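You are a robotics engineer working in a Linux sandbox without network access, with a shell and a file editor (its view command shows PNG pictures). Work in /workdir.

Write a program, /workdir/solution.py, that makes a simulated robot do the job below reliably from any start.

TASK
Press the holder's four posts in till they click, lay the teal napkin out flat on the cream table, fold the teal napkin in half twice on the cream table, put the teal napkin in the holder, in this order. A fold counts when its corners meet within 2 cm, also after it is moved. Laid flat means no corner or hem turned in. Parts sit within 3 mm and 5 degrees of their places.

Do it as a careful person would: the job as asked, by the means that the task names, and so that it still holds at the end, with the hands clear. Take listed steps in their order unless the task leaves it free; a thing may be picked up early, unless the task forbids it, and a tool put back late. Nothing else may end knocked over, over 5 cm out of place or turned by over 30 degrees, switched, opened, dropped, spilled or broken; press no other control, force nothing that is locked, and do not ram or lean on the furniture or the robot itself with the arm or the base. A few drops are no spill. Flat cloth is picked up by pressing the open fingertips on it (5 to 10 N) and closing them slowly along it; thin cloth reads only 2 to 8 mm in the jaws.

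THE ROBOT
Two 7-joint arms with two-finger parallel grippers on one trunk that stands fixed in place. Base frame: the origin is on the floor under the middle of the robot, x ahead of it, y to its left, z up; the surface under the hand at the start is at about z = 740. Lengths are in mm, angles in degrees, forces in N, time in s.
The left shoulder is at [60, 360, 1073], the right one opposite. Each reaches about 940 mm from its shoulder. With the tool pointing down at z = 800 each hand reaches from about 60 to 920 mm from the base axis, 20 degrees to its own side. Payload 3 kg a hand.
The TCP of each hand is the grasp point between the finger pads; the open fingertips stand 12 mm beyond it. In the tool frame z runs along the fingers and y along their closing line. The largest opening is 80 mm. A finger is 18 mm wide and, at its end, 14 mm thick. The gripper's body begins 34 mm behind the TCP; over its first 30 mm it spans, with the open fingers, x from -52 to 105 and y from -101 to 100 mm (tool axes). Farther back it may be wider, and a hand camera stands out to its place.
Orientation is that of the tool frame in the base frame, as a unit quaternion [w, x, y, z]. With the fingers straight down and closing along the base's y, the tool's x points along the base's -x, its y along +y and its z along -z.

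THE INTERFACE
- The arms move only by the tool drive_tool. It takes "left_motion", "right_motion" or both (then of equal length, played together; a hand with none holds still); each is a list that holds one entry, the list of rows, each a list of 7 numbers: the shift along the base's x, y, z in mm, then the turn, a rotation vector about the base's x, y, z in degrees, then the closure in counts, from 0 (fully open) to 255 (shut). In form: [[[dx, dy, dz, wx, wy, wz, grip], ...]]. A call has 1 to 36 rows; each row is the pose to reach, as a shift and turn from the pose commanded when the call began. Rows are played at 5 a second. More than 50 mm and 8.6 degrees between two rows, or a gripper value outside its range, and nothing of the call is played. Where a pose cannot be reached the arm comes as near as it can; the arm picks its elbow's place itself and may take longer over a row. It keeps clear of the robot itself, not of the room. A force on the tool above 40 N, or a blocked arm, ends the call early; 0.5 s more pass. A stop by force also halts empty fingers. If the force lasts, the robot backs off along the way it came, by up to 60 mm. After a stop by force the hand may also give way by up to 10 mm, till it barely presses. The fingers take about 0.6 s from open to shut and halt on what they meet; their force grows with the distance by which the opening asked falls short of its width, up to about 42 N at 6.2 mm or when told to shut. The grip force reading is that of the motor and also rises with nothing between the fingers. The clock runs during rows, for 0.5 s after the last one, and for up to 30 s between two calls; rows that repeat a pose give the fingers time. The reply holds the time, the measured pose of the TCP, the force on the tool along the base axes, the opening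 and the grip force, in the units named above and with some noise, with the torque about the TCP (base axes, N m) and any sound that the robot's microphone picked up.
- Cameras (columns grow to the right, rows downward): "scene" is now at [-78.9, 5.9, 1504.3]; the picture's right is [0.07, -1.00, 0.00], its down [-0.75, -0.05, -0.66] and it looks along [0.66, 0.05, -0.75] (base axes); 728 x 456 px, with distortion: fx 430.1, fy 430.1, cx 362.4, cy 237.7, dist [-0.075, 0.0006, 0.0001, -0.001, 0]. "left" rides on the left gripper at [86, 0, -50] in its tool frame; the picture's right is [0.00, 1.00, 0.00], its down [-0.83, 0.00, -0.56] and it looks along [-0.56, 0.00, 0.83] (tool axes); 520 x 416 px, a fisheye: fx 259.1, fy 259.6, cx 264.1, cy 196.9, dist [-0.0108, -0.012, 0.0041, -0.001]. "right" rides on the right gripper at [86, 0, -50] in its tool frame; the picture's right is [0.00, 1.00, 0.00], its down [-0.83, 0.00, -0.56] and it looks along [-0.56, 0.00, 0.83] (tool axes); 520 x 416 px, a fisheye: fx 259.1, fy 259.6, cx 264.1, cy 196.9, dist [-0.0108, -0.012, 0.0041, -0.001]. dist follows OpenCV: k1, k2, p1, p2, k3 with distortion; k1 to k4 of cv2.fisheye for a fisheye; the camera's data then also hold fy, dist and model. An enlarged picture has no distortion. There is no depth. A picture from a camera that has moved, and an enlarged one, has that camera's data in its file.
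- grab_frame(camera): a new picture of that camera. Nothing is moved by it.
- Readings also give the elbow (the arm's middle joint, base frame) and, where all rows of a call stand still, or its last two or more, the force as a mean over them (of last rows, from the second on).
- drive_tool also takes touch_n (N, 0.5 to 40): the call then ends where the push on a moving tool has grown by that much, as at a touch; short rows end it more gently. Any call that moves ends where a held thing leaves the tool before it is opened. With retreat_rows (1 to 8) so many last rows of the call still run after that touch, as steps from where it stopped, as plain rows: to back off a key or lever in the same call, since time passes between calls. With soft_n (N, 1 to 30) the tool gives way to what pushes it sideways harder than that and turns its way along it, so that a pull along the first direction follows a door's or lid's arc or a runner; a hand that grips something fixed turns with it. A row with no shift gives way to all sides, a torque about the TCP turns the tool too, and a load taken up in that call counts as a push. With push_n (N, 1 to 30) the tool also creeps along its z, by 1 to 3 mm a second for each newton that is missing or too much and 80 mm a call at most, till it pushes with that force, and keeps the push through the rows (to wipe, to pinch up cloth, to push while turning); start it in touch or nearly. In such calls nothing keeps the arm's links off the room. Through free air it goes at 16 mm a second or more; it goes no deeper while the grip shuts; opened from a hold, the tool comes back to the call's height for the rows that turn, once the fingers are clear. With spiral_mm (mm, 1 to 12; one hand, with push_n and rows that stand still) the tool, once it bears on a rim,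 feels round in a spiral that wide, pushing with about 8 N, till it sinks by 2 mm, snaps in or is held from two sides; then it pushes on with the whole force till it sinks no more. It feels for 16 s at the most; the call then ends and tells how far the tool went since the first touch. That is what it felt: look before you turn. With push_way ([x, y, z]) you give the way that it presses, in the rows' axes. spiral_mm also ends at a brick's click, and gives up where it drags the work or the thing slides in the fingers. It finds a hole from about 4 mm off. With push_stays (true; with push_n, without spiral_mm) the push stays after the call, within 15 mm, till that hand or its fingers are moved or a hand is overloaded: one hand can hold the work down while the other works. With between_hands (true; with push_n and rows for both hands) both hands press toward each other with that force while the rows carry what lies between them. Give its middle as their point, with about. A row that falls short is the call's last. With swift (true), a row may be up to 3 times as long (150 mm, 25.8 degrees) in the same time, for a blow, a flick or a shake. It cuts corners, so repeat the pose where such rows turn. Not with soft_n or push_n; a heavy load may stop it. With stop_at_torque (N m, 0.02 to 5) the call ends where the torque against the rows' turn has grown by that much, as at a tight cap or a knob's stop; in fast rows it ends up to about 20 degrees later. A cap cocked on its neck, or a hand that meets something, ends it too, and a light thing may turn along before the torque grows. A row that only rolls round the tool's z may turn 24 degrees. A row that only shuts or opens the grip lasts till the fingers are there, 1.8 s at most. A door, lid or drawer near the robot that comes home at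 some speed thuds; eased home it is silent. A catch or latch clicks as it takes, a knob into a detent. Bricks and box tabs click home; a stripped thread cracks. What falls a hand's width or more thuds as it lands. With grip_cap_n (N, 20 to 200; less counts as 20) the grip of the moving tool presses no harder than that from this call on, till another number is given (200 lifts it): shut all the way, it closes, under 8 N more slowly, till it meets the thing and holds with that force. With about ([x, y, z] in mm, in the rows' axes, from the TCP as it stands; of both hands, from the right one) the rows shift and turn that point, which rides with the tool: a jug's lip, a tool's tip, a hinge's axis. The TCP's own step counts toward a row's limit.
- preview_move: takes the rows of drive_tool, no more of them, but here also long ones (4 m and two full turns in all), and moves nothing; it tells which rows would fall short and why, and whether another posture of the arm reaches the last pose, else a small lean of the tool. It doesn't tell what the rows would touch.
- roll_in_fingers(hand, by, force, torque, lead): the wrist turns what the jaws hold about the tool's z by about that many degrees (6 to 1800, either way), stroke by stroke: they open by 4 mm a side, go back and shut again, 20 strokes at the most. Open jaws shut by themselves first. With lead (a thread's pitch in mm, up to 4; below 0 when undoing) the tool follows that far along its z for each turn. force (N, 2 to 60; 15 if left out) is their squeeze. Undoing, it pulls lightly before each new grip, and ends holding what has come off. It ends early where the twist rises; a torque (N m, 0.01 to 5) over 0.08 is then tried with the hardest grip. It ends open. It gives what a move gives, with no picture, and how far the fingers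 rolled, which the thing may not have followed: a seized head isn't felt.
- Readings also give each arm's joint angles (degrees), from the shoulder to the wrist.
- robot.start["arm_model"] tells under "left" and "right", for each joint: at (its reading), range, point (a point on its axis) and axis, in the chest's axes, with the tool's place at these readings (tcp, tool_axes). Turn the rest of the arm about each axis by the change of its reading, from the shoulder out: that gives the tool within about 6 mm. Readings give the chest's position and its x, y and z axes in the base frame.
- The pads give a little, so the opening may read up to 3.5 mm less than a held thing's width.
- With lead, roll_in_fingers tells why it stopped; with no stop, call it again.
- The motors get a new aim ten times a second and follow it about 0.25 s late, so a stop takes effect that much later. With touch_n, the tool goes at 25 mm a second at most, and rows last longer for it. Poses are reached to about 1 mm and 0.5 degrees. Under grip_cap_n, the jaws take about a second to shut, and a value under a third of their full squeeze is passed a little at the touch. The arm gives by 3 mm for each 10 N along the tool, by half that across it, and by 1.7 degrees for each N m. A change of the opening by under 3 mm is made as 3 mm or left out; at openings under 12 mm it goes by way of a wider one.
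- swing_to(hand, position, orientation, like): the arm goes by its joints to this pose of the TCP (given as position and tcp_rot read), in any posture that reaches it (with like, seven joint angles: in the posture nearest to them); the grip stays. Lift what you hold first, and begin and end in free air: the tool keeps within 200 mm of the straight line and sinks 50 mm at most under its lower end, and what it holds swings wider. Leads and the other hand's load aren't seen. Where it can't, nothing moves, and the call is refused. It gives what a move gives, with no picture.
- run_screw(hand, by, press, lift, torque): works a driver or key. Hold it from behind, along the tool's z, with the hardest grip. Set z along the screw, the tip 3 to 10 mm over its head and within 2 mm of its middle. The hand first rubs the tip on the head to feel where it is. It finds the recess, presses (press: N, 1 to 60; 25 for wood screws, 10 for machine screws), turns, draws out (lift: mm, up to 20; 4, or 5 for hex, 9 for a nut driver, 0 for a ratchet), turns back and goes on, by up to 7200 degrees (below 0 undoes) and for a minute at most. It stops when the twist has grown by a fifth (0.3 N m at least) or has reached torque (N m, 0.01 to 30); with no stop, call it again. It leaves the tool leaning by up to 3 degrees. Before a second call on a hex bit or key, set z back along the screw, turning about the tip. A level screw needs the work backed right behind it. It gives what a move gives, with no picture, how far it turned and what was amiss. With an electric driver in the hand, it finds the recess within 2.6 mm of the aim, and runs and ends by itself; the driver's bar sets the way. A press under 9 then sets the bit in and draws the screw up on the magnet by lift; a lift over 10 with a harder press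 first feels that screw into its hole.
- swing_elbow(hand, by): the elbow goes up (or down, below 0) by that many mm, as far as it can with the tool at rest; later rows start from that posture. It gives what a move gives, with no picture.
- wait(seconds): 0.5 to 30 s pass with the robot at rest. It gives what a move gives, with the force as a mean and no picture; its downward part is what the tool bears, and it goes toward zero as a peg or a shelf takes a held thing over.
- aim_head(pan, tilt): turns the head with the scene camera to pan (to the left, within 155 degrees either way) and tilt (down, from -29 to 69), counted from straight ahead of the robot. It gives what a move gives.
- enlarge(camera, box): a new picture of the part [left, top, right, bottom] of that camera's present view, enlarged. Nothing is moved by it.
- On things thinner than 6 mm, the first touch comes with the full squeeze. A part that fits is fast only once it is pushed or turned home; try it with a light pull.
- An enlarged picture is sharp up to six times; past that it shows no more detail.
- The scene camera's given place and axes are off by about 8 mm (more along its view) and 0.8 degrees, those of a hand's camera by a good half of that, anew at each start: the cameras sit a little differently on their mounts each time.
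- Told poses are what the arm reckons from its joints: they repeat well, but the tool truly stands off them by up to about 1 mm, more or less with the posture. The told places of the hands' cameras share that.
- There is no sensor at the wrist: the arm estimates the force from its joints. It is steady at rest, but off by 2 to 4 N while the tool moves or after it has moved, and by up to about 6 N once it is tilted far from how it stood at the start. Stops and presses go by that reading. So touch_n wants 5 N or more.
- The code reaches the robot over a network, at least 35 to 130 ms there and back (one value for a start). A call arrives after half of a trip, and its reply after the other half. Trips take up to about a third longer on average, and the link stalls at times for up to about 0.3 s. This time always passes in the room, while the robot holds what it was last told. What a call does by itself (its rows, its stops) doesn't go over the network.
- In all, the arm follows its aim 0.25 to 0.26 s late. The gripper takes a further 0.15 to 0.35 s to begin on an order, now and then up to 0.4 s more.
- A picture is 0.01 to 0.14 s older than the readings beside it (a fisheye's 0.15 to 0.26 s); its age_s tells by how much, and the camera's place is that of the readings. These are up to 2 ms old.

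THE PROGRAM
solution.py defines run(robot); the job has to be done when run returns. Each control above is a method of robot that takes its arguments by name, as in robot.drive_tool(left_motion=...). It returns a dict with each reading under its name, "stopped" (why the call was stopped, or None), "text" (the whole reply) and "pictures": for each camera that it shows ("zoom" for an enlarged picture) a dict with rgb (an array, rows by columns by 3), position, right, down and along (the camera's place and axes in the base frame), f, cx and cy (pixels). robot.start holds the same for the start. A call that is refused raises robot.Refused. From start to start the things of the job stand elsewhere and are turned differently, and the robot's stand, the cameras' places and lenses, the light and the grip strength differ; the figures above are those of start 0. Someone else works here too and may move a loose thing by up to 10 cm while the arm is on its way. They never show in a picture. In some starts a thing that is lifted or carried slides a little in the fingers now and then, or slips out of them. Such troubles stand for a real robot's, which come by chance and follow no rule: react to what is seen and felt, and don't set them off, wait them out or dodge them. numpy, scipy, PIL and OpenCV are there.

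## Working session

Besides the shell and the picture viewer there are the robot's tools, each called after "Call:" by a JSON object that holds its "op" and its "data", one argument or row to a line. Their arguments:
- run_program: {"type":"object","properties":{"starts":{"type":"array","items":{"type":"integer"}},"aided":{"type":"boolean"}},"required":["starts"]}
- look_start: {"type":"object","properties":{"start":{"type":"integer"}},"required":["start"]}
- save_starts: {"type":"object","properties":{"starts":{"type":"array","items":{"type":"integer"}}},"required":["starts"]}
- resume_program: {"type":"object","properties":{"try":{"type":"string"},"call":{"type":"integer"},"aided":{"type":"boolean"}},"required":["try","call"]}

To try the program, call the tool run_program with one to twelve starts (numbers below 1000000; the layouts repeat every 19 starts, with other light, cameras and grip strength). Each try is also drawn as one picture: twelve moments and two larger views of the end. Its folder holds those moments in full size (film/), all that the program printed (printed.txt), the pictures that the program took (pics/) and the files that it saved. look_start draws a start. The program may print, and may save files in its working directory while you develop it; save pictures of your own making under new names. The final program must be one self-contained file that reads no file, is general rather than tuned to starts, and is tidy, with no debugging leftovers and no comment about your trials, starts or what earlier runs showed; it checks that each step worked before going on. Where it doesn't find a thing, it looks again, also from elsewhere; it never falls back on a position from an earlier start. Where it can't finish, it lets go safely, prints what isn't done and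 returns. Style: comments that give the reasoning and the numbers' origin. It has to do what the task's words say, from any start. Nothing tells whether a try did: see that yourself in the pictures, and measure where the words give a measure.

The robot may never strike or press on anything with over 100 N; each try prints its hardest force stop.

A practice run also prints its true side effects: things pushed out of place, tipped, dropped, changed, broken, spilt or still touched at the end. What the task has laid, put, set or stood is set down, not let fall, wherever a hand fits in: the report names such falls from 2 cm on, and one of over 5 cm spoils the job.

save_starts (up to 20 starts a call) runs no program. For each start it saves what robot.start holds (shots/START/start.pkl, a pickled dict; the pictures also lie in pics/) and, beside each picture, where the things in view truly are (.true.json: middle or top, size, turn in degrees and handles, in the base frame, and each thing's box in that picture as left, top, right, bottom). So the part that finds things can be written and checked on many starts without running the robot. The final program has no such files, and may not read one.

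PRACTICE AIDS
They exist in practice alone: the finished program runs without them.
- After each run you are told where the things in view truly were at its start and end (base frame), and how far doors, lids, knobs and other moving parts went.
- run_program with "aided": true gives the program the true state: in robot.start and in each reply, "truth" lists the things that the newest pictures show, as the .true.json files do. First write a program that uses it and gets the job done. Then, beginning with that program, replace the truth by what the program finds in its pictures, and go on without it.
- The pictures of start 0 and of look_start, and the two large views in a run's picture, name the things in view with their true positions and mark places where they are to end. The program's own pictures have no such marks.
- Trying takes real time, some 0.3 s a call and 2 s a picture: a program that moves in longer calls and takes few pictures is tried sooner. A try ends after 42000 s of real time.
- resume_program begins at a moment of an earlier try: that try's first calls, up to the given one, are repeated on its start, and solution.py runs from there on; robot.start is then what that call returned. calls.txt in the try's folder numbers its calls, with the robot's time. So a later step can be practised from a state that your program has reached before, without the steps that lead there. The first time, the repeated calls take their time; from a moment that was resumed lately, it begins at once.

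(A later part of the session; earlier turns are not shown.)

View /workdir/v/a.png

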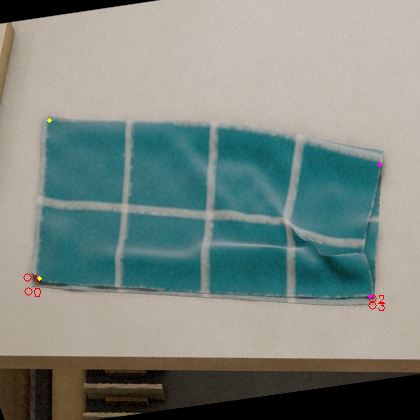

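```bash
cd /workdir && cat > /tmp/t12.py <<'E'
exec(open('/tmp/off.py').read())
r=room_for('055_start11'); r.in_block=[1,2,3]; n=m.Napkin(r); H=n.hands
t=open('/workdir/src/z33.py').read(); exec(t[:t.index('def run')],m.__dict__)
np.set_printoptions(precision=0,suppress=True)
tip=np.array([483.,-77]); u=m.heading(87); v=-m.left_of(u); W=160
print(r.holder,r.seated,r.lane)
for tilt in (15,8,0):
    p=m.tilted(m.at(tip+30*m.unit(u+v),740+m.dip(tilt)),42,tilt); print(tilt,r.clear('right',p,46),m.reaches('right',p),r.leeway(p,46),m.wrist_bend('right',p))
d=m.unit(u+v)
for name,P in dict(par=m.end_pinches(tip,u,v,W),b={'right':m.Pinch(tip+30*d,m.angle_of(d),46,push=9,tilts=(15,8,0)),'left':m.Pinch(tip+(W-6)*v+25*u,m.angle_of(v),46,push=9,tilts=(25,15,8,0))}).items():
  for (_,a) in H.stances('right',P['right']):
    for (_,b) in H.stances('left',P['left']):
        poses={'right':a,'left':b}; hold=m.Hold(poses); way=m.s_way(hold,np.array([660.,60.]),0,-1,350.,21.)
        print(name,a,b,H.apart([a,b]),round(hold.gap),round(hold.angle),[w and all(r.clear(h,p,0) for h,p in w.items()) for w in way])
E
python3 /tmp/t12.py
```

```text
[ 657. -333.   -2.] {1} 86.45577941342918
15 True True 37.61086459712392 8.99837346648815
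8 True True 42.404986103262075 19.724238452285633
0 True True 47.77072573295179 31.979252925812418
par <[505. -57. 752.] yaw 42 lean [0. 0.]> <[633. -75. 754.] yaw 42 lean [11. 10.]> False 129 -98 [True, True, None, None, None, None, None, None, None, None, None, None, None]
par <[505. -57. 752.] yaw 42 lean [0. 0.]> <[633. -75. 754.] yaw -138 lean [-11. -10.]> False 129 -98 [True, True, True, True, True, True, True, True, True, True, True, True, True]
par <[505. -57. 754.] yaw 222 lean [-11. -10.]> <[633. -75. 754.] yaw 42 lean [11. 10.]> False 129 -98 [True, None, None, None, None, None, None, None, None, None, None, None, None]
par <[505. -57. 754.] yaw 222 lean [-11. -10.]> <[633. -75. 754.] yaw -138 lean [-11. -10.]> False 129 -98 [True, None, None, None, None, None, None, None, None, None, None, None, None]
b <[505. -57. 752.] yaw 42 lean [0. 0.]> <[638. -60. 754.] yaw -3 lean [15. -1.]> False 133 -91 [True, True, True, True, None, None, None, None, None, None, None, None, None]
b <[505. -57. 752.] yaw 42 lean [0. 0.]> <[638. -60. 754.] yaw -183 lean [-15.   1.]> False 133 -91 [True, True, True, True, True, True, True, True, True, True, True, True, True]
b <[505. -57. 754.] yaw 222 lean [-11. -10.]> <[638. -60. 754.] yaw -3 lean [15. -1.]> False 133 -91 [True, None, None, None, None, None, None, None, None, None, None, None, None]
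b <[505. -57. 754.] yaw 222 lean [-11. -10.]> <[638. -60. 754.] yaw -183 lean [-15.   1.]> False 133 -91 [True, None, None, None, None, None, None, None, None, None, None, None, None]
```

```bash
cd /workdir && cat /tmp/ed.py && python3 - <<'E'
t=open('/workdir/src/z33.py').read()
t=t.replace("""def end_pinches(P,u,v,W,depth=30.,jaws=46.,push=9):
    d=unit(u+v); c=unit(u-v)
    return {'right':Pinch(P+depth*d,angle_of(d),jaws,push=push,tilts=(15,8,0)),'left':Pinch(P+W*v+14*c,angle_of(d),jaws,jaws/2*c,push=push,tilts=(15,8,0))}
def outward(H,P,route):
    for k in (0,):
        poses=H.plan(P,route)
    return poses
""","""def end_pinches(P,u,v,W,depth=30.,jaws=46.,push=9):
    d=unit(u+v)
    return {'right':Pinch(P+depth*d,angle_of(d)-10,jaws,push=push,tilts=(15,8,0)),'left':Pinch(P+(W-5)*v+22*u,angle_of(v),jaws,push=push,tilts=(22,15,8))}
def body_points(pose):
    pts=[np.array(np.meshgrid(*[np.linspace(a,b,k) for a,b,k in zip(low,high,(4,9,3))])).reshape(3,-1).T for low,high in HAND_BOXES]
    return pose.p+np.vstack(pts)@pose.rot.T
def apart(self,poses):
    poses=list(poses)
    return all(np.linalg.norm(own-np.clip(own,low,high),axis=1).min()>8 for a,b in itertools.permutations(poses,2) for own in [(body_points(a)-b.p)@b.rot] for low,high in HAND_BOXES)
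Hands.apart=apart
""")
t=t.replace("""    H=n.hands; H.press(iron,HANDS); c=-H.pinches['left'].sweep
    turn=n.rig.pose('left').yaw-n.yaw0; c=placed(c,(0,0,turn))
    H.work_jaws(jaws,{'right':np.zeros(2),'left':c},8,push_n=iron,push_way=STRAIGHT_DOWN); kp(n,'open'); H.shift(40*UP,speed=60); H.shift(60*UP)""",
"""    H=n.hands
    if iron: H.press(iron,HANDS)
    H.work_jaws(jaws,{'right':np.zeros(2),'left':np.zeros(2)},8,**(dict(push_n=iron,push_way=STRAIGHT_DOWN) if iron else {})); spread4('open',kp(n,'open'),0); H.shift(40*UP,speed=60); H.shift(60*UP)""")
t=t.replace("release(n,52.)","release(n,52.,0)")
open('/workdir/src/z34.py','w').write(t)
E
sed -i 's/z33/z34/; s/for name,P in dict(par=m.end_pinches(tip,u,v,W),.*$/for name,P in dict(b=m.end_pinches(tip,u,v,W)).items():/' /tmp/t12.py && python3 /tmp/t12.py && python3 src/build.py z34.py state=055_start11
```

```text
def sub(path, old, new, cnt=1):
    t=open(path).read()
    assert t.count(old)>=1, (path, old[:60])
    open(path,'w').write(t.replace(old,new) if cnt==0 else t.replace(old,new,cnt))
def between(path, a, b, new):
    t=open(path).read(); i=t.index(a); j=t.index(b,i) if b else len(t)
    open(path,'w').write(t[:i]+new+t[j:])
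A,B,C,D,E_,F,G=['/workdir/src/%s.py'%n for n in('a_core','b_vision','c_room','d_posts','e_shape','f_cloth','g_napkin')]
[ 657. -333.   -2.] {1} 86.45577941342918
15 True True 37.61086459712392 8.99837346648815
8 True True 42.404986103262075 19.724238452285633
0 True True 47.77072573295179 31.979252925812418
b <[505. -57. 752.] yaw 32 lean [0. 0.]> <[639. -63. 754.] yaw -3 lean [15. -1.]> False 134 -93 [True, True, True, True, None, None, None, None, None, None, None, None, None]
b <[505. -57. 752.] yaw 32 lean [0. 0.]> <[639. -63. 754.] yaw -183 lean [-15.   1.]> True 134 -93 [True, True, True, True, True, True, True, True, True, True, True, True, True]
b <[505. -57. 754.] yaw 212 lean [-13.  -8.]> <[639. -63. 754.] yaw -3 lean [15. -1.]> False 134 -93 [True, None, None, None, None, None, None, None, None, None, None, None, None]
b <[505. -57. 754.] yaw 212 lean [-13.  -8.]> <[639. -63. 754.] yaw -183 lean [-15.   1.]> False 134 -93 [True, None, None, None, None, None, None, None, None, None, None, None, None]
2381 lines
```

Call:
{"op": "resume_program", "data": {
  "try": "060_start11",
  "call": 247,
  "aided": true
}}

```text
start 11: the program ran to its end; ended at 406 s after 5 calls; force stops 0; side effects: none; picture: runs/074_start11/film.png
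truly, at the start (base frame, mm): napkin holder middle [669.0, -214.0, 749.0], turned -94.0 degrees; beech post middle [608.0, 372.0, 778.0], turned -101.0 degrees; beech post middle [657.0, 362.0, 778.0], turned -101.0 degrees; beech post middle [706.0, 352.0, 778.0], turned -101.0 degrees; beech post middle [755.0, 342.0, 778.0], turned -101.0 degrees; teal napkin middle [649.0, 181.0, 763.0], its own corners [[565.0, 176.0, 741.0], [666.0, 65.0, 741.0], [644.0, 150.0, 794.0], [603.0, 307.0, 741.0]], 20% lying open; cream table top [770.0, 20.0, 740.0], turned -90.0 degrees; holder top [669.0, -214.0, 758.0], turned -94.0 degrees; drilled block middle [682.0, 357.0, 749.0], turned -101.0 degrees
truly, at the end (base frame, mm): napkin holder middle [658.0, -333.0, 749.0], turned -92.0 degrees; beech post middle [608.0, 373.0, 778.0], turned -101.0 degrees; beech post middle [657.0, 363.0, 778.0], turned -101.0 degrees; beech post middle [706.0, 354.0, 778.0], turned -99.0 degrees; beech post middle [661.0, -211.0, 779.0], turned -120.0 degrees; teal napkin middle [574.0, 107.0, 743.0], its own corners [[496.0, 298.0, 741.0], [503.0, 295.0, 752.0], [486.0, -77.0, 744.0], [480.0, -78.0, 741.0]], 50% lying open; cream table top [770.0, 20.0, 740.0], turned -90.0 degrees; holder top [658.0, -333.0, 758.0], turned -92.0 degrees; drilled block middle [682.0, 358.0, 749.0], turned -101.0 degrees
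```

```bash
cd /workdir && cat runs/074_start11/log.txt | cut -c1-400; python3 /tmp/seq.py 074_start11 fhover,held,hang,arc,over,down,open,after,fold 7 0.55
```

```text
SEE s1 [584. 100.  87.] 367 181 fill 0.938 cell 0.0 area 62 C 2 | open 0.5 top 760 hems 13 372 7 376 diag 375 374 z [741 752 744 741] t 396
FOLD2 W 159.99062974713468 {'right': <[505.1 -57.2 752. ] yaw 32 lean [0. 0.]>, 'left': <[638.8 -62.4 753.9] yaw -183 lean [-15.    0.7]>} t 396.2
no plan {'right': [(0.1748057629909539, <[505.1 -57.2 752. ] yaw 32 lean [0. 0.]>), (32.82519423700904, <[505.1 -57.2 753.9] yaw 212 lean [-12.7  -8.1]>)], 'left': [(18.359179892695565, <[638.8 -62.4 753.9] yaw -3 lean [15.  -0.7]>), (29.64082010730444, <[638.8 -62.4 753.9] yaw -183 lean [-15.    0.7]>)]}Traceback (most recent call last):
  File "/tmp/seq.py", line 15, in <module>
    cv2.imwrite('/workdir/v/a.png',np.vstack([np.hstack(out[k:k+cols]) for k in range(0,len(out),cols)]))
                                   ~~~~~~~~~^^^^^^^^^^^^^^^^^^^^^^^^^^^^^^^^^^^^^^^^^^^^^^^^^^^^^^^^^^^^
    return _nx.concatenate(arrs, 0, dtype=dtype, casting=casting)
           ~~~~~~~~~~~~~~~^^^^^^^^^^^^^^^^^^^^^^^^^^^^^^^^^^^^^^^
ValueError: need at least one array to concatenate
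```

```bash
cd /workdir && ls runs/074_start11; tail -6 runs/074_start11/calls.txt | cut -c1-1500; cat runs/074_start11/printed.txt | tail
```

```text
calls.txt
film
film.png
log.txt
pics
printed.txt
seen.pkl
solution.py
state.pkl
247 396.2 s swing_to
248 396.5 s grab_frame
249 396.6 s enlarge
250 396.8 s grab_frame
251 396.8 s preview_move
252 405.6 s drive_tool
```

```bash
cd /workdir && ls runs | tail -3; ls runs/074_start11/film runs/074_start11/pics
```

```text
072_start11
073_start11
074_start11
runs/074_start11/film:
00_394s.png
01_394s.png
02_396s.png
03_396s.png
04_396s.png
05_396s.png
06_397s.png
07_397s.png
08_397s.png
09_397s.png
10_406s.png
11_406s.png

runs/074_start11/pics:
290_scene.json
290_scene.png
291_zoom.json
291_zoom.png
292_scene.json
292_scene.png
```

View /workdir/runs/074_start11/film.png

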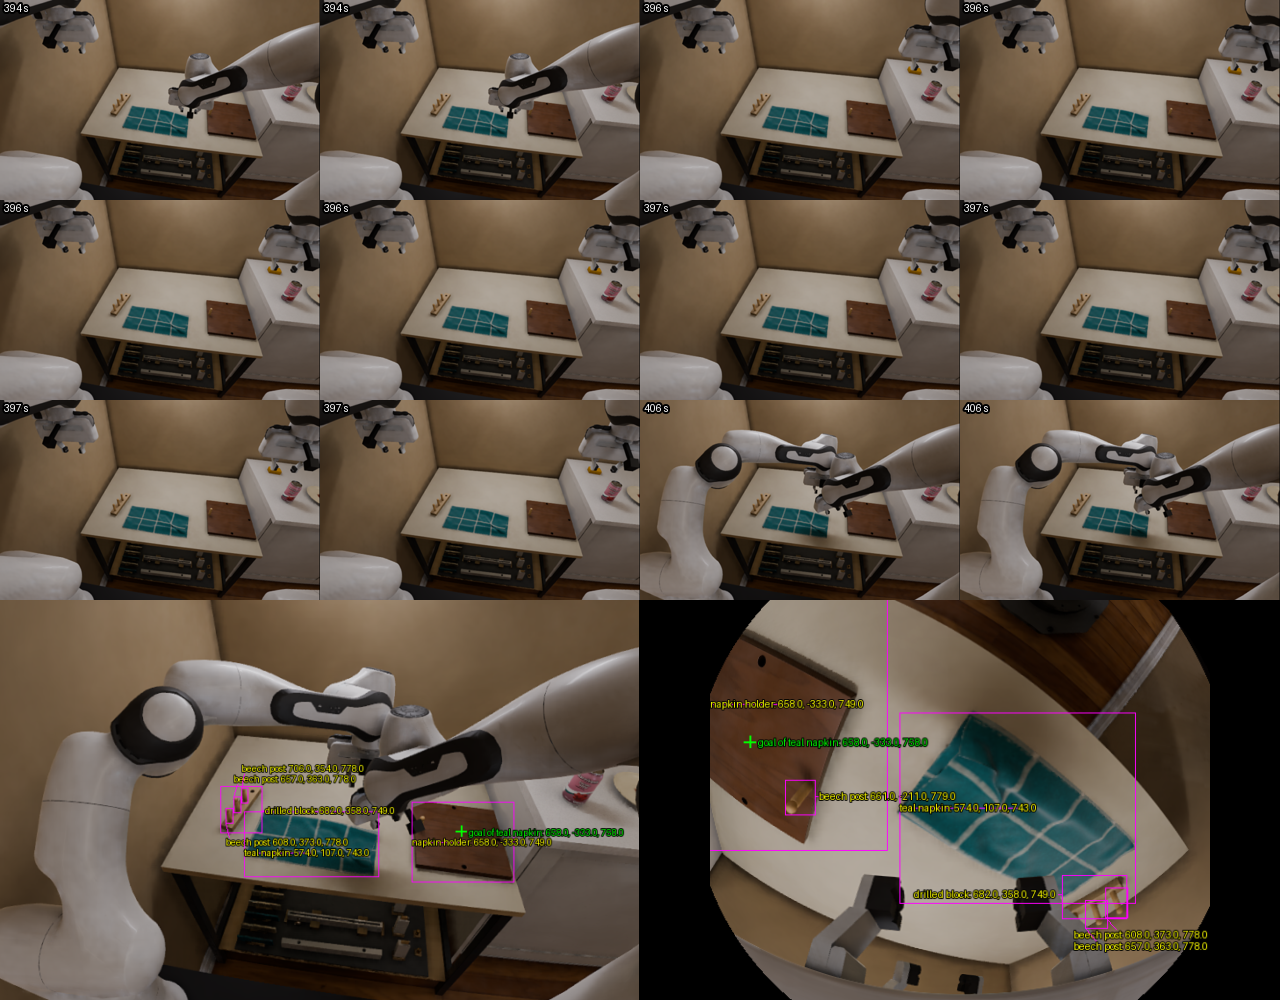

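```bash
cd /workdir && cat src/zcom.py > src/z35.py && cat >> src/z35.py <<'E'
def arc(hold,hem,angle,way,L,foot,degs,less=10):
    c=(L+foot)/2; R=c-foot-less
    return [hold.poses(hem+way*(c+R*math.cos(a))*heading(angle),TOUCH_Z+R*math.sin(a)+4,angle) for a in np.radians(degs)]
def s_way(hold,hem,angle,way,L,foot):
    ahead=way*heading(angle); c=(L+foot)/2
    for lead in (170,140,110,80,50):
        start=hem-lead*ahead
        if start[0]>NEAREST_X and hold.poses(start,TOUCH_Z+L+35,angle): break
    marks=[(-lead,L+10),(15,L-55),(c+8,L-c-8)]
    return hold.lift_way(start,TOUCH_Z+L+35,angle)+[hold.poses(hem+s*ahead,TOUCH_Z+z,angle) for s,z in marks]+arc(hold,hem,angle,way,L,foot,[102,119,135,150,165],28)
def errs(tag,C,pairs,angle):
    F=np.array([at(heading(angle),0),at(heading(angle+90),0),UP])
    log('ERR',tag,pairs,[(F@(C[i]-C[j])).round().astype(int).tolist() for i,j in pairs])
def body_points(pose):
    pts=[np.array(np.meshgrid(*[np.linspace(a,b,k) for a,b,k in zip(low,high,(4,9,3))])).reshape(3,-1).T for low,high in HAND_BOXES]
    return pose.p+np.vstack(pts)@pose.rot.T
def apart(self,poses):
    poses=list(poses)
    return all(np.linalg.norm(own-np.clip(own,low,high),axis=1).min()>8 for a,b in itertools.permutations(poses,2) for own in [(body_points(a)-b.p)@b.rot] for low,high in HAND_BOXES)
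Hands.apart=apart
def fold1(n,hem,angle,foot=5.,inset=4.,iron=4,over=8.,rim=2.,shear=6.,turn=0.9):
    H,rig=n.hands,n.rig; C=tc(n,'scene')[:,:2]; s=np.argsort(C[:,0]); N=[int(k) for k in sorted(s[:2],key=lambda k:-C[k,1])]; Fa=[int(k) for k in sorted(s[2:],key=lambda k:-C[k,1])]
    a=unit(C[N[0]]-C[N[1]]); ah=-left_of(a); jaws=44.; L=374-inset
    sg=1 if N[0]%2==0 else -1
    P={h:Pinch(C[k]+inset*ah-SIDE[h]*(jaws/2+foot)*a,angle_of(ah),jaws,-SIDE[h]*jaws/2*a) for h,k in zip(HANDS,N)}
    route=lambda hold:s_way(hold,hem,angle,1,L,inset)
    poses=H.plan(P,route); log('FOLD1',N,Fa,shear,turn,'t',rig.now['time_s'])
    if poses is None or not H.hover(P,poses): log('no plan',poses); return None
    kp(n,'fhover')
    if not H.pinch(poses): H.let_go(); return None
    H.carry(route(Hold(H.poses()))[:5],180); H.draw_taut(Hold(H.poses()).gap+20,4.)
    H.carry(route(Hold(H.poses()))[5:-3],140); hold=Hold(H.poses())
    for tag,degs in (('arc',[140,152,164]),('over',None)):
        C=kp(n,tag); A,B=C[Fa][:,:2]; a=unit(A-B); ah=-left_of(a); new=(A+B)/2+sg*shear*a; an=angle_of(ah)+sg*turn
        log(' ',tag,'corr',np.array([(new-hem)@ah,(new-hem)@a]).round(),round(angle_of(ah),1),'gap',round(hold.gap)); hem=new
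        if degs: H.carry(arc(hold,hem,an,1,L,inset+rim,degs),120)
    mid=hem+(inset+rim)*ah
    H.carry([hold.poses(mid+2*ah,TOUCH_Z+30,an),hold.poses(mid,TOUCH_Z+8,an)],50)
    pairs=list(zip(N,Fa)); errs('down',kp(n,'down'),pairs,angle)
    sw={h:SIDE[h]*(jaws+over)/2*a for h in HANDS}
    H.press(iron,HANDS); H.work_jaws(jaws+over,sw,8,push_n=iron,push_way=STRAIGHT_DOWN); H.shift(40*UP,speed=60); H.shift(60*UP)
    errs('after',kp(n,'after'),pairs,angle)
    return pairs
def end_pinches(P,u,v,W,depth=30.,jaws=46.,push=9):
    d=unit(u+v); o='right' if left_of(u)@v>0 else 'left'
    return o,{h:Pinch(P+depth*d,angle_of(d)+10*SIDE[o]*-1*-1,jaws,push=push,tilts=(0,8,15)) if h==o else Pinch(P+(W-5)*v+22*u,angle_of(v),jaws,push=push,tilts=(15,8,0)) for h in HANDS}
def release(n,jaws=46.,iron=4):
    H=n.hands
    if iron: H.press(iron,HANDS)
    H.work_jaws(jaws,{'right':np.zeros(2),'left':np.zeros(2)},8,**(dict(push_n=iron,push_way=STRAIGHT_DOWN) if iron else {})); spread4('open',kp(n,'open'),0); H.shift(40*UP,speed=60); H.shift(60*UP)
def fold2(n,hem,angle=0.,way=1):
    H,rig=n.hands,n.rig; o=n.see('s1'); C=tc(n,'scene'); k=int(np.argmin(C[:,0])); s=np.argsort(np.linalg.norm(C-C[k],axis=1)); held,free=list(s[:2]),list(s[2:])
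    u=unit((C[free].mean(0)-C[held].mean(0))[:2]); tip=C[held][:,:2].mean(0); v=left_of(u)*np.sign((o.middle-tip)@left_of(u))
    W=np.max((o.points[np.abs((o.points-tip)@u-20)<15]-tip)@v); oh,P=end_pinches(tip,u,v,W); L,foot=350.,21.
    route=lambda hold:s_way(hold,hem,angle,way,L,foot)
    poses=H.plan(P,route); log('FOLD2 held',held,'W',W,poses,'t',rig.now['time_s'])
    if poses is None or not H.hover(P,poses): log('no plan',H.poses(HANDS),{h:H.stances(h,p) for h,p in P.items()}); return None
    kp(n,'fhover'); log(' before',rel(n,C,oh,angle_of(u))); ok=H.pinch(poses); log(' held',rel(n,kp(n,'held'),oh,angle_of(u)))
    if not ok: H.let_go(); return None
    hold=Hold(H.poses()); path=route(hold); H.carry(path[:5],150,rest=4); log(' hang',round(hold.gap),[rig.width(h) for h in HANDS],rel(n,kp(n,'hang'),oh,angle))
    H.carry(path[5:-3],140); a=heading(angle); side=-SIDE[oh]*left_of(a)
    for tag,degs in (('arc',[140,152,164]),('over',None)):
        C=kp(n,tag); off=C[held][:,:2].mean(0)-rig.pose(oh).p[:2]
        new=C[free][:,:2].mean(0)+(hold.gap/2+21)*side; log(' ',tag,'corr',(new-hem).round(),rel(n,C,oh,angle)); hem=new
        if degs: H.carry(arc(hold,hem,angle,way,L,foot,degs),120)
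    mid=hem+way*foot*a
    H.carry([hold.poses(mid+way*2*a,TOUCH_Z+32,angle),hold.poses(mid,TOUCH_Z+14,angle)],50)
    spread4('down',kp(n,'down'),angle); release(n); spread4('after',kp(n,'after'),angle)
    return n.see('fold')
def load(n,o,end,angle=0.):
    H,rig=n.hands,n.rig; C=tc(n,'scene'); tip=C[:,:2].mean(0); u=o.side(0)[0]; v=left_of(u)*np.sign((o.middle-tip)@left_of(u))
    W=np.max((o.points[np.abs((o.points-tip)@u-20)<15]-tip)@v); oh,P=end_pinches(tip,u,v,W,33.,52.,10)
    route=lambda hold:sum(n.lay_way(hold,end,angle,165.,160.,-1),[])
    poses=H.plan(P,route); log('LOAD W',W,poses,'t',rig.now['time_s'])
    if poses is None or not H.hover(P,poses): log('no plan',H.poses(HANDS),{h:H.stances(h,p) for h,p in P.items()}); return None
    kp(n,'fhover'); ok=H.pinch(poses); log(' held',rel(n,kp(n,'held'),oh,angle_of(u)))
    if not ok: H.let_go(); return None
    path=route(Hold(H.poses())); H.carry(path[:5],150,rest=4); log(' hang',[rig.width(h) for h in HANDS],rel(n,kp(n,'hang'),oh,angle))
    H.carry(path[5:-2]+[{h:p.moved(6*UP) for h,p in s.items()} for s in path[-2:]],110); spread4('down',kp(n,'down'),angle); release(n,52.,0); spread4('after',kp(n,'after'),angle)
    return n.see('fold')
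def run(robot):
    room=Room(robot); restore(room); room.in_block=[1,2,3]; n=Napkin(room); rig=room.rig; n.see('s0')
    ok=fold1(n,np.array([590.,110.]),-50.)
    o=ok and fold2(n,np.array([500.,100.]))
    if o: load(n,o,np.array([520.,80.]))
E
cat > /tmp/t12.py <<'E'
exec(open('/tmp/off.py').read())
r=room_for('055_start11'); r.in_block=[1,2,3]; n=m.Napkin(r); H=n.hands
t=open('/workdir/src/z35.py').read(); exec(t[:t.index('def run')],m.__dict__)
np.set_printoptions(precision=0,suppress=True)
hem=np.array([590.,110])
for yl,yr in ((0,0),(-180,0),(0,180)):
  hold=m.Hold({'left':m.Pose([480,220,752],yl),'right':m.Pose([480,-60,752],yr)})
  print([w and [(int(r.clear(h,p,0)),int(np.linalg.norm(p.lean))) for h,p in w.items()] for w in m.s_way(hold,hem,-50,1,370,4)])
u=m.heading(40); tip=hem-187*u; v=-m.left_of(u)
for W in (160,187):
  oh,P=m.end_pinches(tip,u,v,W)
  for (_,a) in H.stances('right',P['right']):
    for (_,b) in H.stances('left',P['left']):
        poses={'right':a,'left':b}; hold=m.Hold(poses); way=m.s_way(hold,np.array([500.,100.]),0,1,350.,21.)
        print(oh,a,b,H.apart([a,b]),round(hold.gap),round(hold.angle),[w and int(all(r.clear(h,p,0) for h,p in w.items())) for w in way])
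E
python3 /tmp/t12.py
```

```text
[[(1, 0), (1, 0)], [(1, 0), (1, 0)], [(1, 0), (1, 0)], [(1, 0), (1, 0)], [(1, 0), (1, 0)], [(1, 0), (1, 0)], [(1, 0), (1, 0)], [(1, 16), (1, 16)], [(1, 8), (1, 8)], [(1, 0), (1, 0)], [(1, 0), (1, 0)], [(1, 0), (1, 0)], [(1, 0), (1, 0)]]
[[(1, 0), (1, 0)], [(1, 0), (1, 0)], [(1, 0), (1, 0)], None, None, None, None, None, None, None, None, None, None]
[[(1, 0), (1, 0)], [(1, 0), (1, 0)], [(1, 0), (1, 0)], [(1, 0), (1, 0)], [(1, 0), (1, 0)], [(1, 0), (1, 0)], [(1, 0), (1, 0)], [(1, 16), (1, 16)], [(1, 8), (1, 8)], [(1, 0), (1, 0)], [(1, 0), (1, 0)], [(1, 0), (1, 0)], [(1, 0), (1, 0)]]
left <[ 563. -115.  753.] yaw 130 lean [-5.  6.]> <[477. -13. 752.] yaw 5 lean [0. 0.]> False 134 40 [1, 1, 1, 1, 1, 1, 1, 1, 1, 1, 1, 1, 1]
left <[ 563. -115.  753.] yaw 130 lean [-5.  6.]> <[477. -13. 752.] yaw -175 lean [-0. -0.]> False 134 40 [1, 1, 1, 1, 1, 1, 1, None, None, None, None, 1, 1]
left <[ 563. -115.  754.] yaw -50 lean [ 10. -11.]> <[477. -13. 752.] yaw 5 lean [0. 0.]> False 134 40 [1, 1, None, None, None, None, None, None, None, None, None, None, None]
left <[ 563. -115.  754.] yaw -50 lean [ 10. -11.]> <[477. -13. 752.] yaw -175 lean [-0. -0.]> False 134 40 [1, 1, None, None, None, None, None, None, None, None, None, None, None]
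left <[ 581. -135.  754.] yaw -50 lean [ 10. -11.]> <[477. -13. 752.] yaw 5 lean [0. 0.]> False 161 40 [1, 1, 1, None, None, None, None, None, None, None, None, None, None]
left <[ 581. -135.  754.] yaw -50 lean [ 10. -11.]> <[477. -13. 752.] yaw -175 lean [-0. -0.]> False 161 40 [1, 1, 1, None, None, None, None, None, None, None, None, None, None]
```

```bash
cd /workdir && sed -i 's/angle_of(d)+10\*SIDE\[o\]\*-1\*-1/angle_of(d)-10*SIDE[o]/; s/for lead in (170,140,110,80,50):/for lead in (170,140,110,80,50)[3*(angle<-20):]:/; s/np.array(\[590.,110.\]),-50\./np.array([600.,155.]),-60./' src/z35.py && sed -i 's/hem=np.array(\[590.,110\])/hem=np.array([600.,155])/; s/hem,-50,1/hem,-60,1/; s/heading(40)/heading(30)/' /tmp/t12.py && python3 /tmp/t12.py
```

```text
[[(1, 0), (1, 0)], [(1, 0), (1, 0)], [(1, 0), (1, 0)], [(1, 0), (1, 0)], None, None, None, [(1, 16), (1, 16)], [(1, 8), (1, 8)], [(1, 0), (1, 0)], [(1, 0), (1, 0)], [(1, 0), (1, 0)], [(1, 0), (1, 0)]]
[[(1, 0), (1, 0)], [(1, 0), (1, 0)], None, None, None, None, None, None, None, None, None, None, None]
[[(1, 0), (1, 0)], [(1, 0), (1, 0)], [(1, 0), (1, 0)], [(1, 0), (1, 0)], [(1, 0), (1, 0)], [(1, 0), (1, 0)], [(1, 0), (1, 0)], [(1, 16), (1, 16)], [(1, 8), (1, 8)], [(1, 0), (1, 0)], [(1, 0), (1, 0)], [(1, 0), (1, 0)], [(1, 0), (1, 0)]]
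left <[535. -62. 754.] yaw 120 lean [-7. 13.]> <[467.  54. 752.] yaw -25 lean [ 0. -0.]> True 134 30 [1, 1, 1, 1, 1, 1, 1, 1, 1, 1, 1, 1, 1]
left <[535. -62. 754.] yaw 120 lean [-7. 13.]> <[467.  54. 752.] yaw -205 lean [-0.  0.]> False 134 30 [1, 1, 1, None, None, None, None, None, None, None, None, None, None]
left <[535. -62. 754.] yaw -60 lean [  7. -13.]> <[467.  54. 752.] yaw -25 lean [ 0. -0.]> False 134 30 [1, 1, None, None, None, None, None, None, None, None, None, None, None]
left <[535. -62. 754.] yaw -60 lean [  7. -13.]> <[467.  54. 752.] yaw -205 lean [-0.  0.]> False 134 30 [1, 1, None, None, None, None, None, None, None, None, None, None, None]
left <[548. -85. 754.] yaw -60 lean [  7. -13.]> <[467.  54. 752.] yaw -25 lean [ 0. -0.]> False 161 30 [1, 1, None, None, None, None, None, None, None, None, None, None, None]
left <[548. -85. 754.] yaw -60 lean [  7. -13.]> <[467.  54. 752.] yaw -205 lean [-0.  0.]> False 161 30 [1, 1, None, None, None, None, None, None, None, None, None, None, None]
left <[548. -85. 754.] yaw 120 lean [-7. 13.]> <[467.  54. 752.] yaw -25 lean [ 0. -0.]> True 161 30 [1, 1, 1, 1, 1, 1, 1, 1, 1, 1, 1, 1, 1]
left <[548. -85. 754.] yaw 120 lean [-7. 13.]> <[467.  54. 752.] yaw -205 lean [-0.  0.]> True 161 30 [1, 1, 1, None, None, None, None, None, None, None, None, None, None]
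```

```bash
cd /workdir && python3 src/build.py z35.py state=055_start11
```

```text
2405 lines
```

Call:
{"op": "resume_program", "data": {
  "try": "055_start11",
  "call": 211,
  "aided": true
}}

```text
start 11: the program ran to its end; ended at 455 s after 76 calls; force stops 0; side effects: none; picture: runs/075_start11/film.png
truly, at the start (base frame, mm): napkin holder middle [669.0, -214.0, 749.0], turned -94.0 degrees; beech post middle [608.0, 372.0, 778.0], turned -101.0 degrees; beech post middle [657.0, 362.0, 778.0], turned -101.0 degrees; beech post middle [706.0, 352.0, 778.0], turned -101.0 degrees; beech post middle [755.0, 342.0, 778.0], turned -101.0 degrees; teal napkin middle [649.0, 181.0, 763.0], its own corners [[565.0, 176.0, 741.0], [666.0, 65.0, 741.0], [644.0, 150.0, 794.0], [603.0, 307.0, 741.0]], 20% lying open; cream table top [770.0, 20.0, 740.0], turned -90.0 degrees; holder top [669.0, -214.0, 758.0], turned -94.0 degrees; drilled block middle [682.0, 357.0, 749.0], turned -101.0 degrees
truly, at the end (base frame, mm): napkin holder middle [658.0, -333.0, 749.0], turned -92.0 degrees; beech post middle [608.0, 373.0, 778.0], turned -101.0 degrees; beech post middle [657.0, 363.0, 778.0], turned -101.0 degrees; beech post middle [706.0, 354.0, 778.0], turned -99.0 degrees; beech post middle [661.0, -211.0, 779.0], turned -120.0 degrees; teal napkin middle [528.0, 87.0, 746.0], its own corners [[409.0, 85.0, 743.0], [468.0, 247.0, 741.0], [456.0, 174.0, 745.0], [579.0, 11.0, 750.0]], 31% lying open; cream table top [770.0, 20.0, 740.0], turned -90.0 degrees; holder top [658.0, -333.0, 758.0], turned -92.0 degrees
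```

```bash
cd /workdir && cat runs/075_start11/log.txt | cut -c1-400; python3 /tmp/seq.py 075_start11 s0,s1,fhover,held,hang,arc,over,down,open,after,fold 7 0.5
```

```text
SEE s0 [665.  76.   0.] 379 363 fill 0.937 cell 0.74 area 129 C 3 | open 0.97 top 755 hems 369 370 364 352 diag 525 504 z [742 752 741 741] t 350
FOLD1 [1, 2] [0, 3] 6.0 0.9 t 349.5
  pinch <[479.1 236.  752. ] yaw 0 lean [0. 0.]> <[479.9 -80.  752. ] yaw 180 lean [-0. -0.]> off [0.7 0.1 1.4] [-0.5  0.2  2. ] F [7.4 6.9] w [2.2, 1.8] t 371.7
  arc corr [-2. 18.] -61.6 gap 290
  over corr [0. 0.] -61.6 gap 290
ERR down [(1, 0), (2, 3)] [[1, -32, 4], [1, 25, 1]]
ERR after [(1, 0), (2, 3)] [[3, -10, 13], [-3, -1, 4]]
SEE s1 [662.  86.  27.] 374 182 fill 0.926 cell 0.0 area 63 C 2 | open 0.5 top 757 hems 16 370 5 378 diag 379 369 z [741 754 745 741] t 401
FOLD2 held [np.int64(2), np.int64(3)] W 169.92069934189072 {'left': <[478.6  72.  752. ] yaw -28 lean [ 0. -0.]>, 'right': <[545.6 -55.1 753.9] yaw 117 lean [-6.9 13.3]>} t 401.2
 before [[357, 22, -148], [348, 19, -135], [-21, 22, -144], [-20, 19, -148]]
  pinch <[478.6  72.  752. ] yaw -28 lean [ 0. -0.]> <[545.6 -55.1 753.9] yaw 117 lean [-6.9 13.3]> off [ 0.7 -0.7  1.7] [ 0.8 -0.3  1.4] F [ 9.7 10.7] w [2.0, 2.2] t 420.6
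 held [[339, 20, -24], [329, 17, -11], [-18, 21, 8], [-34, 11, -24]]
 hang 144 [2.0, 2.2] [[-24, -95, -392], [-22, 25, -338], [-12, 22, 14], [-33, -155, -131]]
  arc corr [-54. -24.] [[-217, -90, -133], [-129, 85, -134], [-16, 23, 7], [7, -144, -130]]
  over corr [0. 0.] [[-80, -67, -56], [8, 108, -57], [-16, 23, 8], [93, -142, -47]]
ERR down [[-78, -47, -9], [11, 128, -11], [-28, 42, 23], [94, -123, -2]] max 265
ERR open [[-62, -40, 0], [-10, 117, -6], [-30, 41, 4], [102, -119, 2]] max 261
ERR after [[-69, -44, -2], [-10, 118, -4], [-22, 45, 0], [101, -118, 5]] max 261
SEE fold [529. 118. -90.] 249 204 fill 0.78 cell 0.0 area 40 C 0 | open 0.31 top 772 hems 172 74 204 186 diag 101 261 z [743 741 745 750] t 454
LOAD W 135.25 None t 454.2
no plan {'left': <[ 429.6  379.8 1250.2] yaw 0 lean [-0.2  0.1]>, 'right': <[ 429.7 -329.6 1250.4] yaw -0 lean [0.1 0.2]>} {'left': [(2.5070162469863755, <[501.3 105.9 752. ] yaw -55 lean [ 0. -0.]>)], 'right': [(20.078868174912284, <[500.   -1.  753.9] yaw 90 lean [ 0. 15.]>)]}
```

View /workdir/v/a.png

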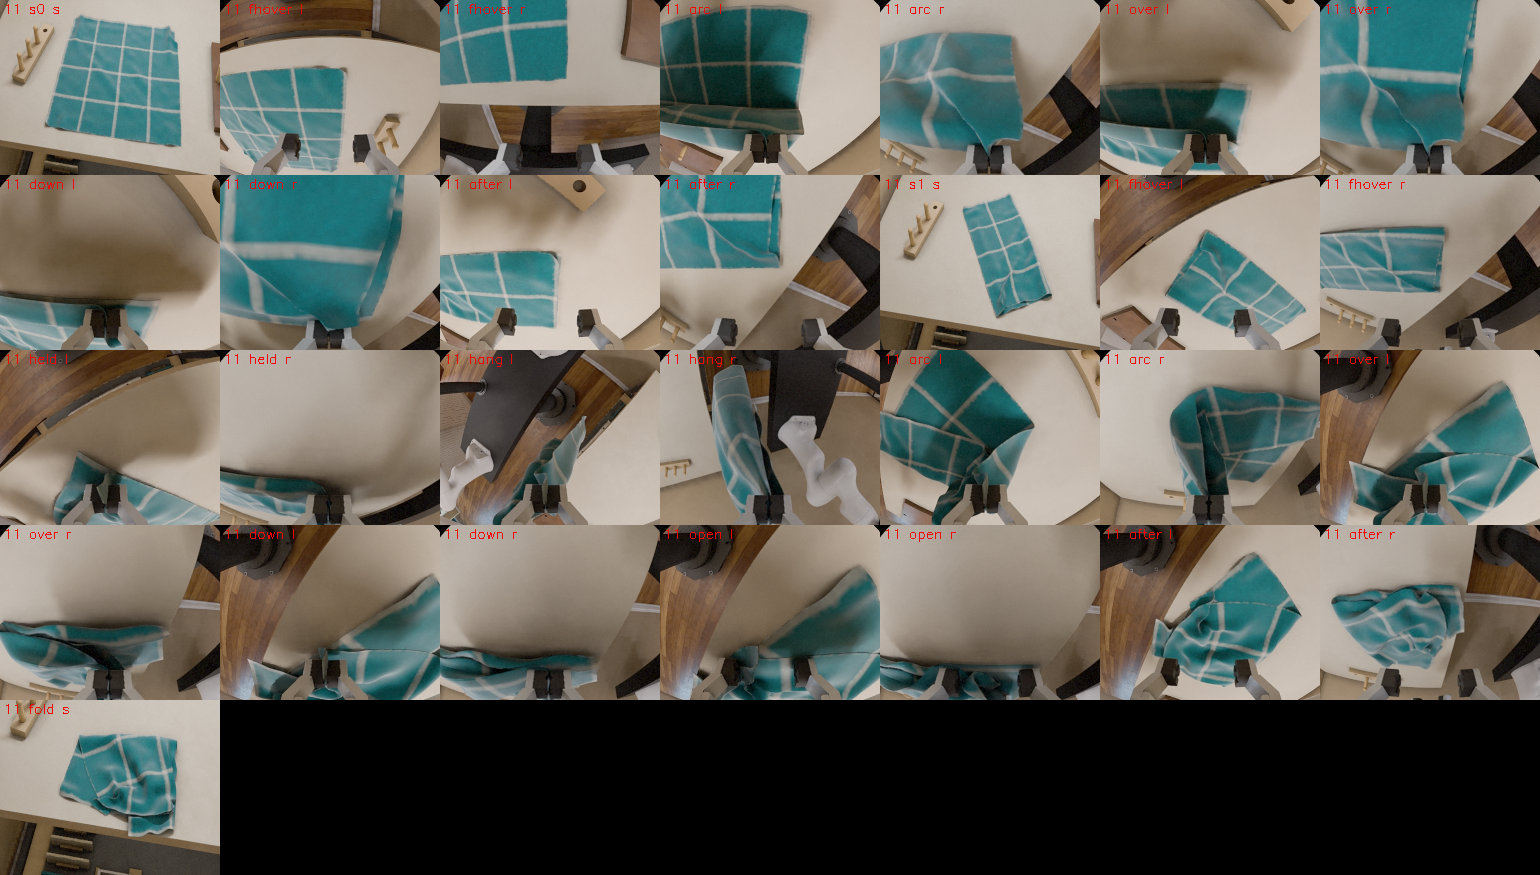

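```bash
cd /workdir && for r in runs/05[6-9]* runs/06* runs/07[0-2]*; do echo "== $r"; grep -h "FOLD\|pinch\|ERR after\|LOAD\|hang" $r/log.txt | sed 's/<[^>]*>//g; s/off \[[^]]*\] \[[^]]*\]//; s/np.int64//g; s/np.float64//g' | cut -c1-170 | head -14; done 2>/dev/null | cut -c1-170 | head -150
```

```text
== runs/056_start11
FOLD1 5.0 4.0 4 t 349.5
  pinch    F [6.9 6. ] w [2.0, 1.8] t 363.6
ERR after [[-4, -3, 7], [-9, 4, 0]] max 378
FOLD2 93.0 56.0 5.0 4 t 404.6
  pinch  off [1.2 0.9 2.5] F [10.1] w [10.8] t 421.7
 hang 10.0 [[4, -1, -430], [38, 51, -363], [-2, -24, -107], [3, -71, -218]]
ERR after [[-8, -88, 2], [60, -143, 13], [-125, -67, 1]] max 200
== runs/057_start11
FOLD1 5.0 4.0 4 t 349.5
  pinch    F [6.5 7.2] w [2.0, 1.8] t 366.6
ERR after [[-6, -3, 9], [-1, 3, 1]] max 377
FOLD2 72.0 10.0 12.0 12 4 t 396.2
== runs/058_start11
FOLD1 5.0 4.0 4 t 349.5
  pinch    F [7.5 5.7] w [2.0, 1.8] t 365.0
ERR after [[4, -8, 13], [-1, 0, 2]] max 376
FOLD2 34.0 42.35752558993473 10.0 9 t 392.7
  pinch    F [ 8.3 10.2] w [1.8, 2.0] t 408.8
 hang [1.8, 2.0] [[-7, -93, -386], [31, 30, -347], [0, 7, -3], [19, -181, -155]]
ERR after [[129, -247, 10], [-22, -83, 11], [-71, -166, -13]] max 279
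== runs/059_start11
FOLD1 5.0 4.0 4 t 349.5
  pinch    F [7.1 7.3] w [2.0, 2.2] t 365.0
ERR after [[30, -1, 12], [6, 2, 1]] max 373
FOLD2 64.0 9.0 9 W 190.39074535780298 t 396.0
== runs/060_start11
FOLD1 5.0 4.0 4 t 349.5
  pinch    F [7.3 7.8] w [2.2, 1.8] t 365.1
ERR after [[7, -3, 11], [6, 1, 3]] max 376
FOLD2 64.0 9.0 9 W 187.86972385049435 t 396.2
== runs/061_start11
FOLD2 64.0 9.0 9 W 187.80796005752816 t 396.2
== runs/062_start11
== runs/063_start11
FOLD2 64.0 9.0 9 W 187.79635663737082 t 396.2
== runs/064_start11
FOLD2 64.0 9.0 9 W 187.79635663737082 t 396.2
  pinch    F [10.4  9.4] w [8.8, 2.5] t 417.4
 hang [2.5, 3.0] [[4, -166, -188], [-4, -188, -167], [-19, -159, -174], [0, -153, -190]]
ERR after [[-10, -7, -13], [19, -35, -13], [-13, 5, -13]] max 51
== runs/065_start11
SFOLD 46.0 8.0 7 4 t 349.5
  pinch    F [17.9  7.8] w [2.0, 2.0] t 365.4
 hang [2.0, 2.0] [[15, 362, -340], [-21, 359, -10], [-19, -14, -20], [12, -2, -335]]
ERR after [[26, 11, 9], [23, 1, 29]] max 377
== runs/066_start11
SFOLD 46.0 24.0 7 4 t 349.5
== runs/067_start11
SFOLD 46.0 24.0 7 4 t 349.5
== runs/068_start11
SFOLD 46.0 24.0 7 4 t 349.5
== runs/069_start11
SFOLD 46.0 24.0 7 4 t 349.5
  pinch    F [5.4 5.6] w [1.8, 2.0] t 366.0
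 hang [1.8, 2.0] [[18, 351, -324], [-29, 337, -33], [-22, -24, -36], [11, -13, -319]]
ERR after [[56, -15, 1], [70, -9, 1]] max 379
== runs/070_start11
FOLD2 64.0 9.0 9 W 184.51031720978455 t 434.6
  pinch    F [7.5 8.2] w [10.0, 3.2] t 460.4
 hang [3.2, 8.8] [[28, -66, -228], [3, -174, -166], [-11, -148, -179], [9, -71, -229]]
ERR after [[-48, 77, -10], [21, -43, -10], [-50, 80, -10]] max 142
== runs/071_start11
  pinch  off [ 0.9 -0.8  1.1] F [9.5] w [2.2] t 414.6
 hang 2.2 [[32, -20, -243], [19, 6, -232], [-44, 11, -251], [-29, 10, -257]]
  pinch  off [ 0.9 -0.2  2.3] F [6.8] w [3.0] t 448.7
 hang 3.0 [[22, -26, -234], [35, 24, -205], [-27, 4, -231], [5, 20, -249]]
  pinch  off [0.8 0.  2.1] F [6.6] w [2.2] t 483.0
 hang 2.2 [[1, -38, -234], [26, 22, -210], [-29, 30, -241], [3, 12, -249]]
== runs/072_start11
FOLD2 78.0 9.0 9 W 187.86472820551066 t 396.2
  pinch    F [9.7 8.5] w [3.2, 2.5] t 425.4
 hang [2.5, 3.2] [[4, -174, -170], [-14, -172, -164], [7, -174, -170], [8, -157, -186]]
ERR after [[-2, -5, -3], [3, -2, 9], [14, -10, -3], [-16, 18, -2]] max 41
 hang [0.0, 3.5] [[-51, -197, -161], [-47, -176, -152], [-63, -193, -153], [-43, -203, -184]]
ERR after [[0, 6, -4], [9, 18, 9], [8, -24, -5], [-18, 1, -1]] max 44
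 hang [0.0, 8.2] [[113, -149, -215], [-64, -158, -151], [-18, -216, -169], [128, -236, -215]]
ERR after [[14, 57, -10], [-20, 35, 29], [-2, -61, -10], [7, -31, -10]] max 119
```

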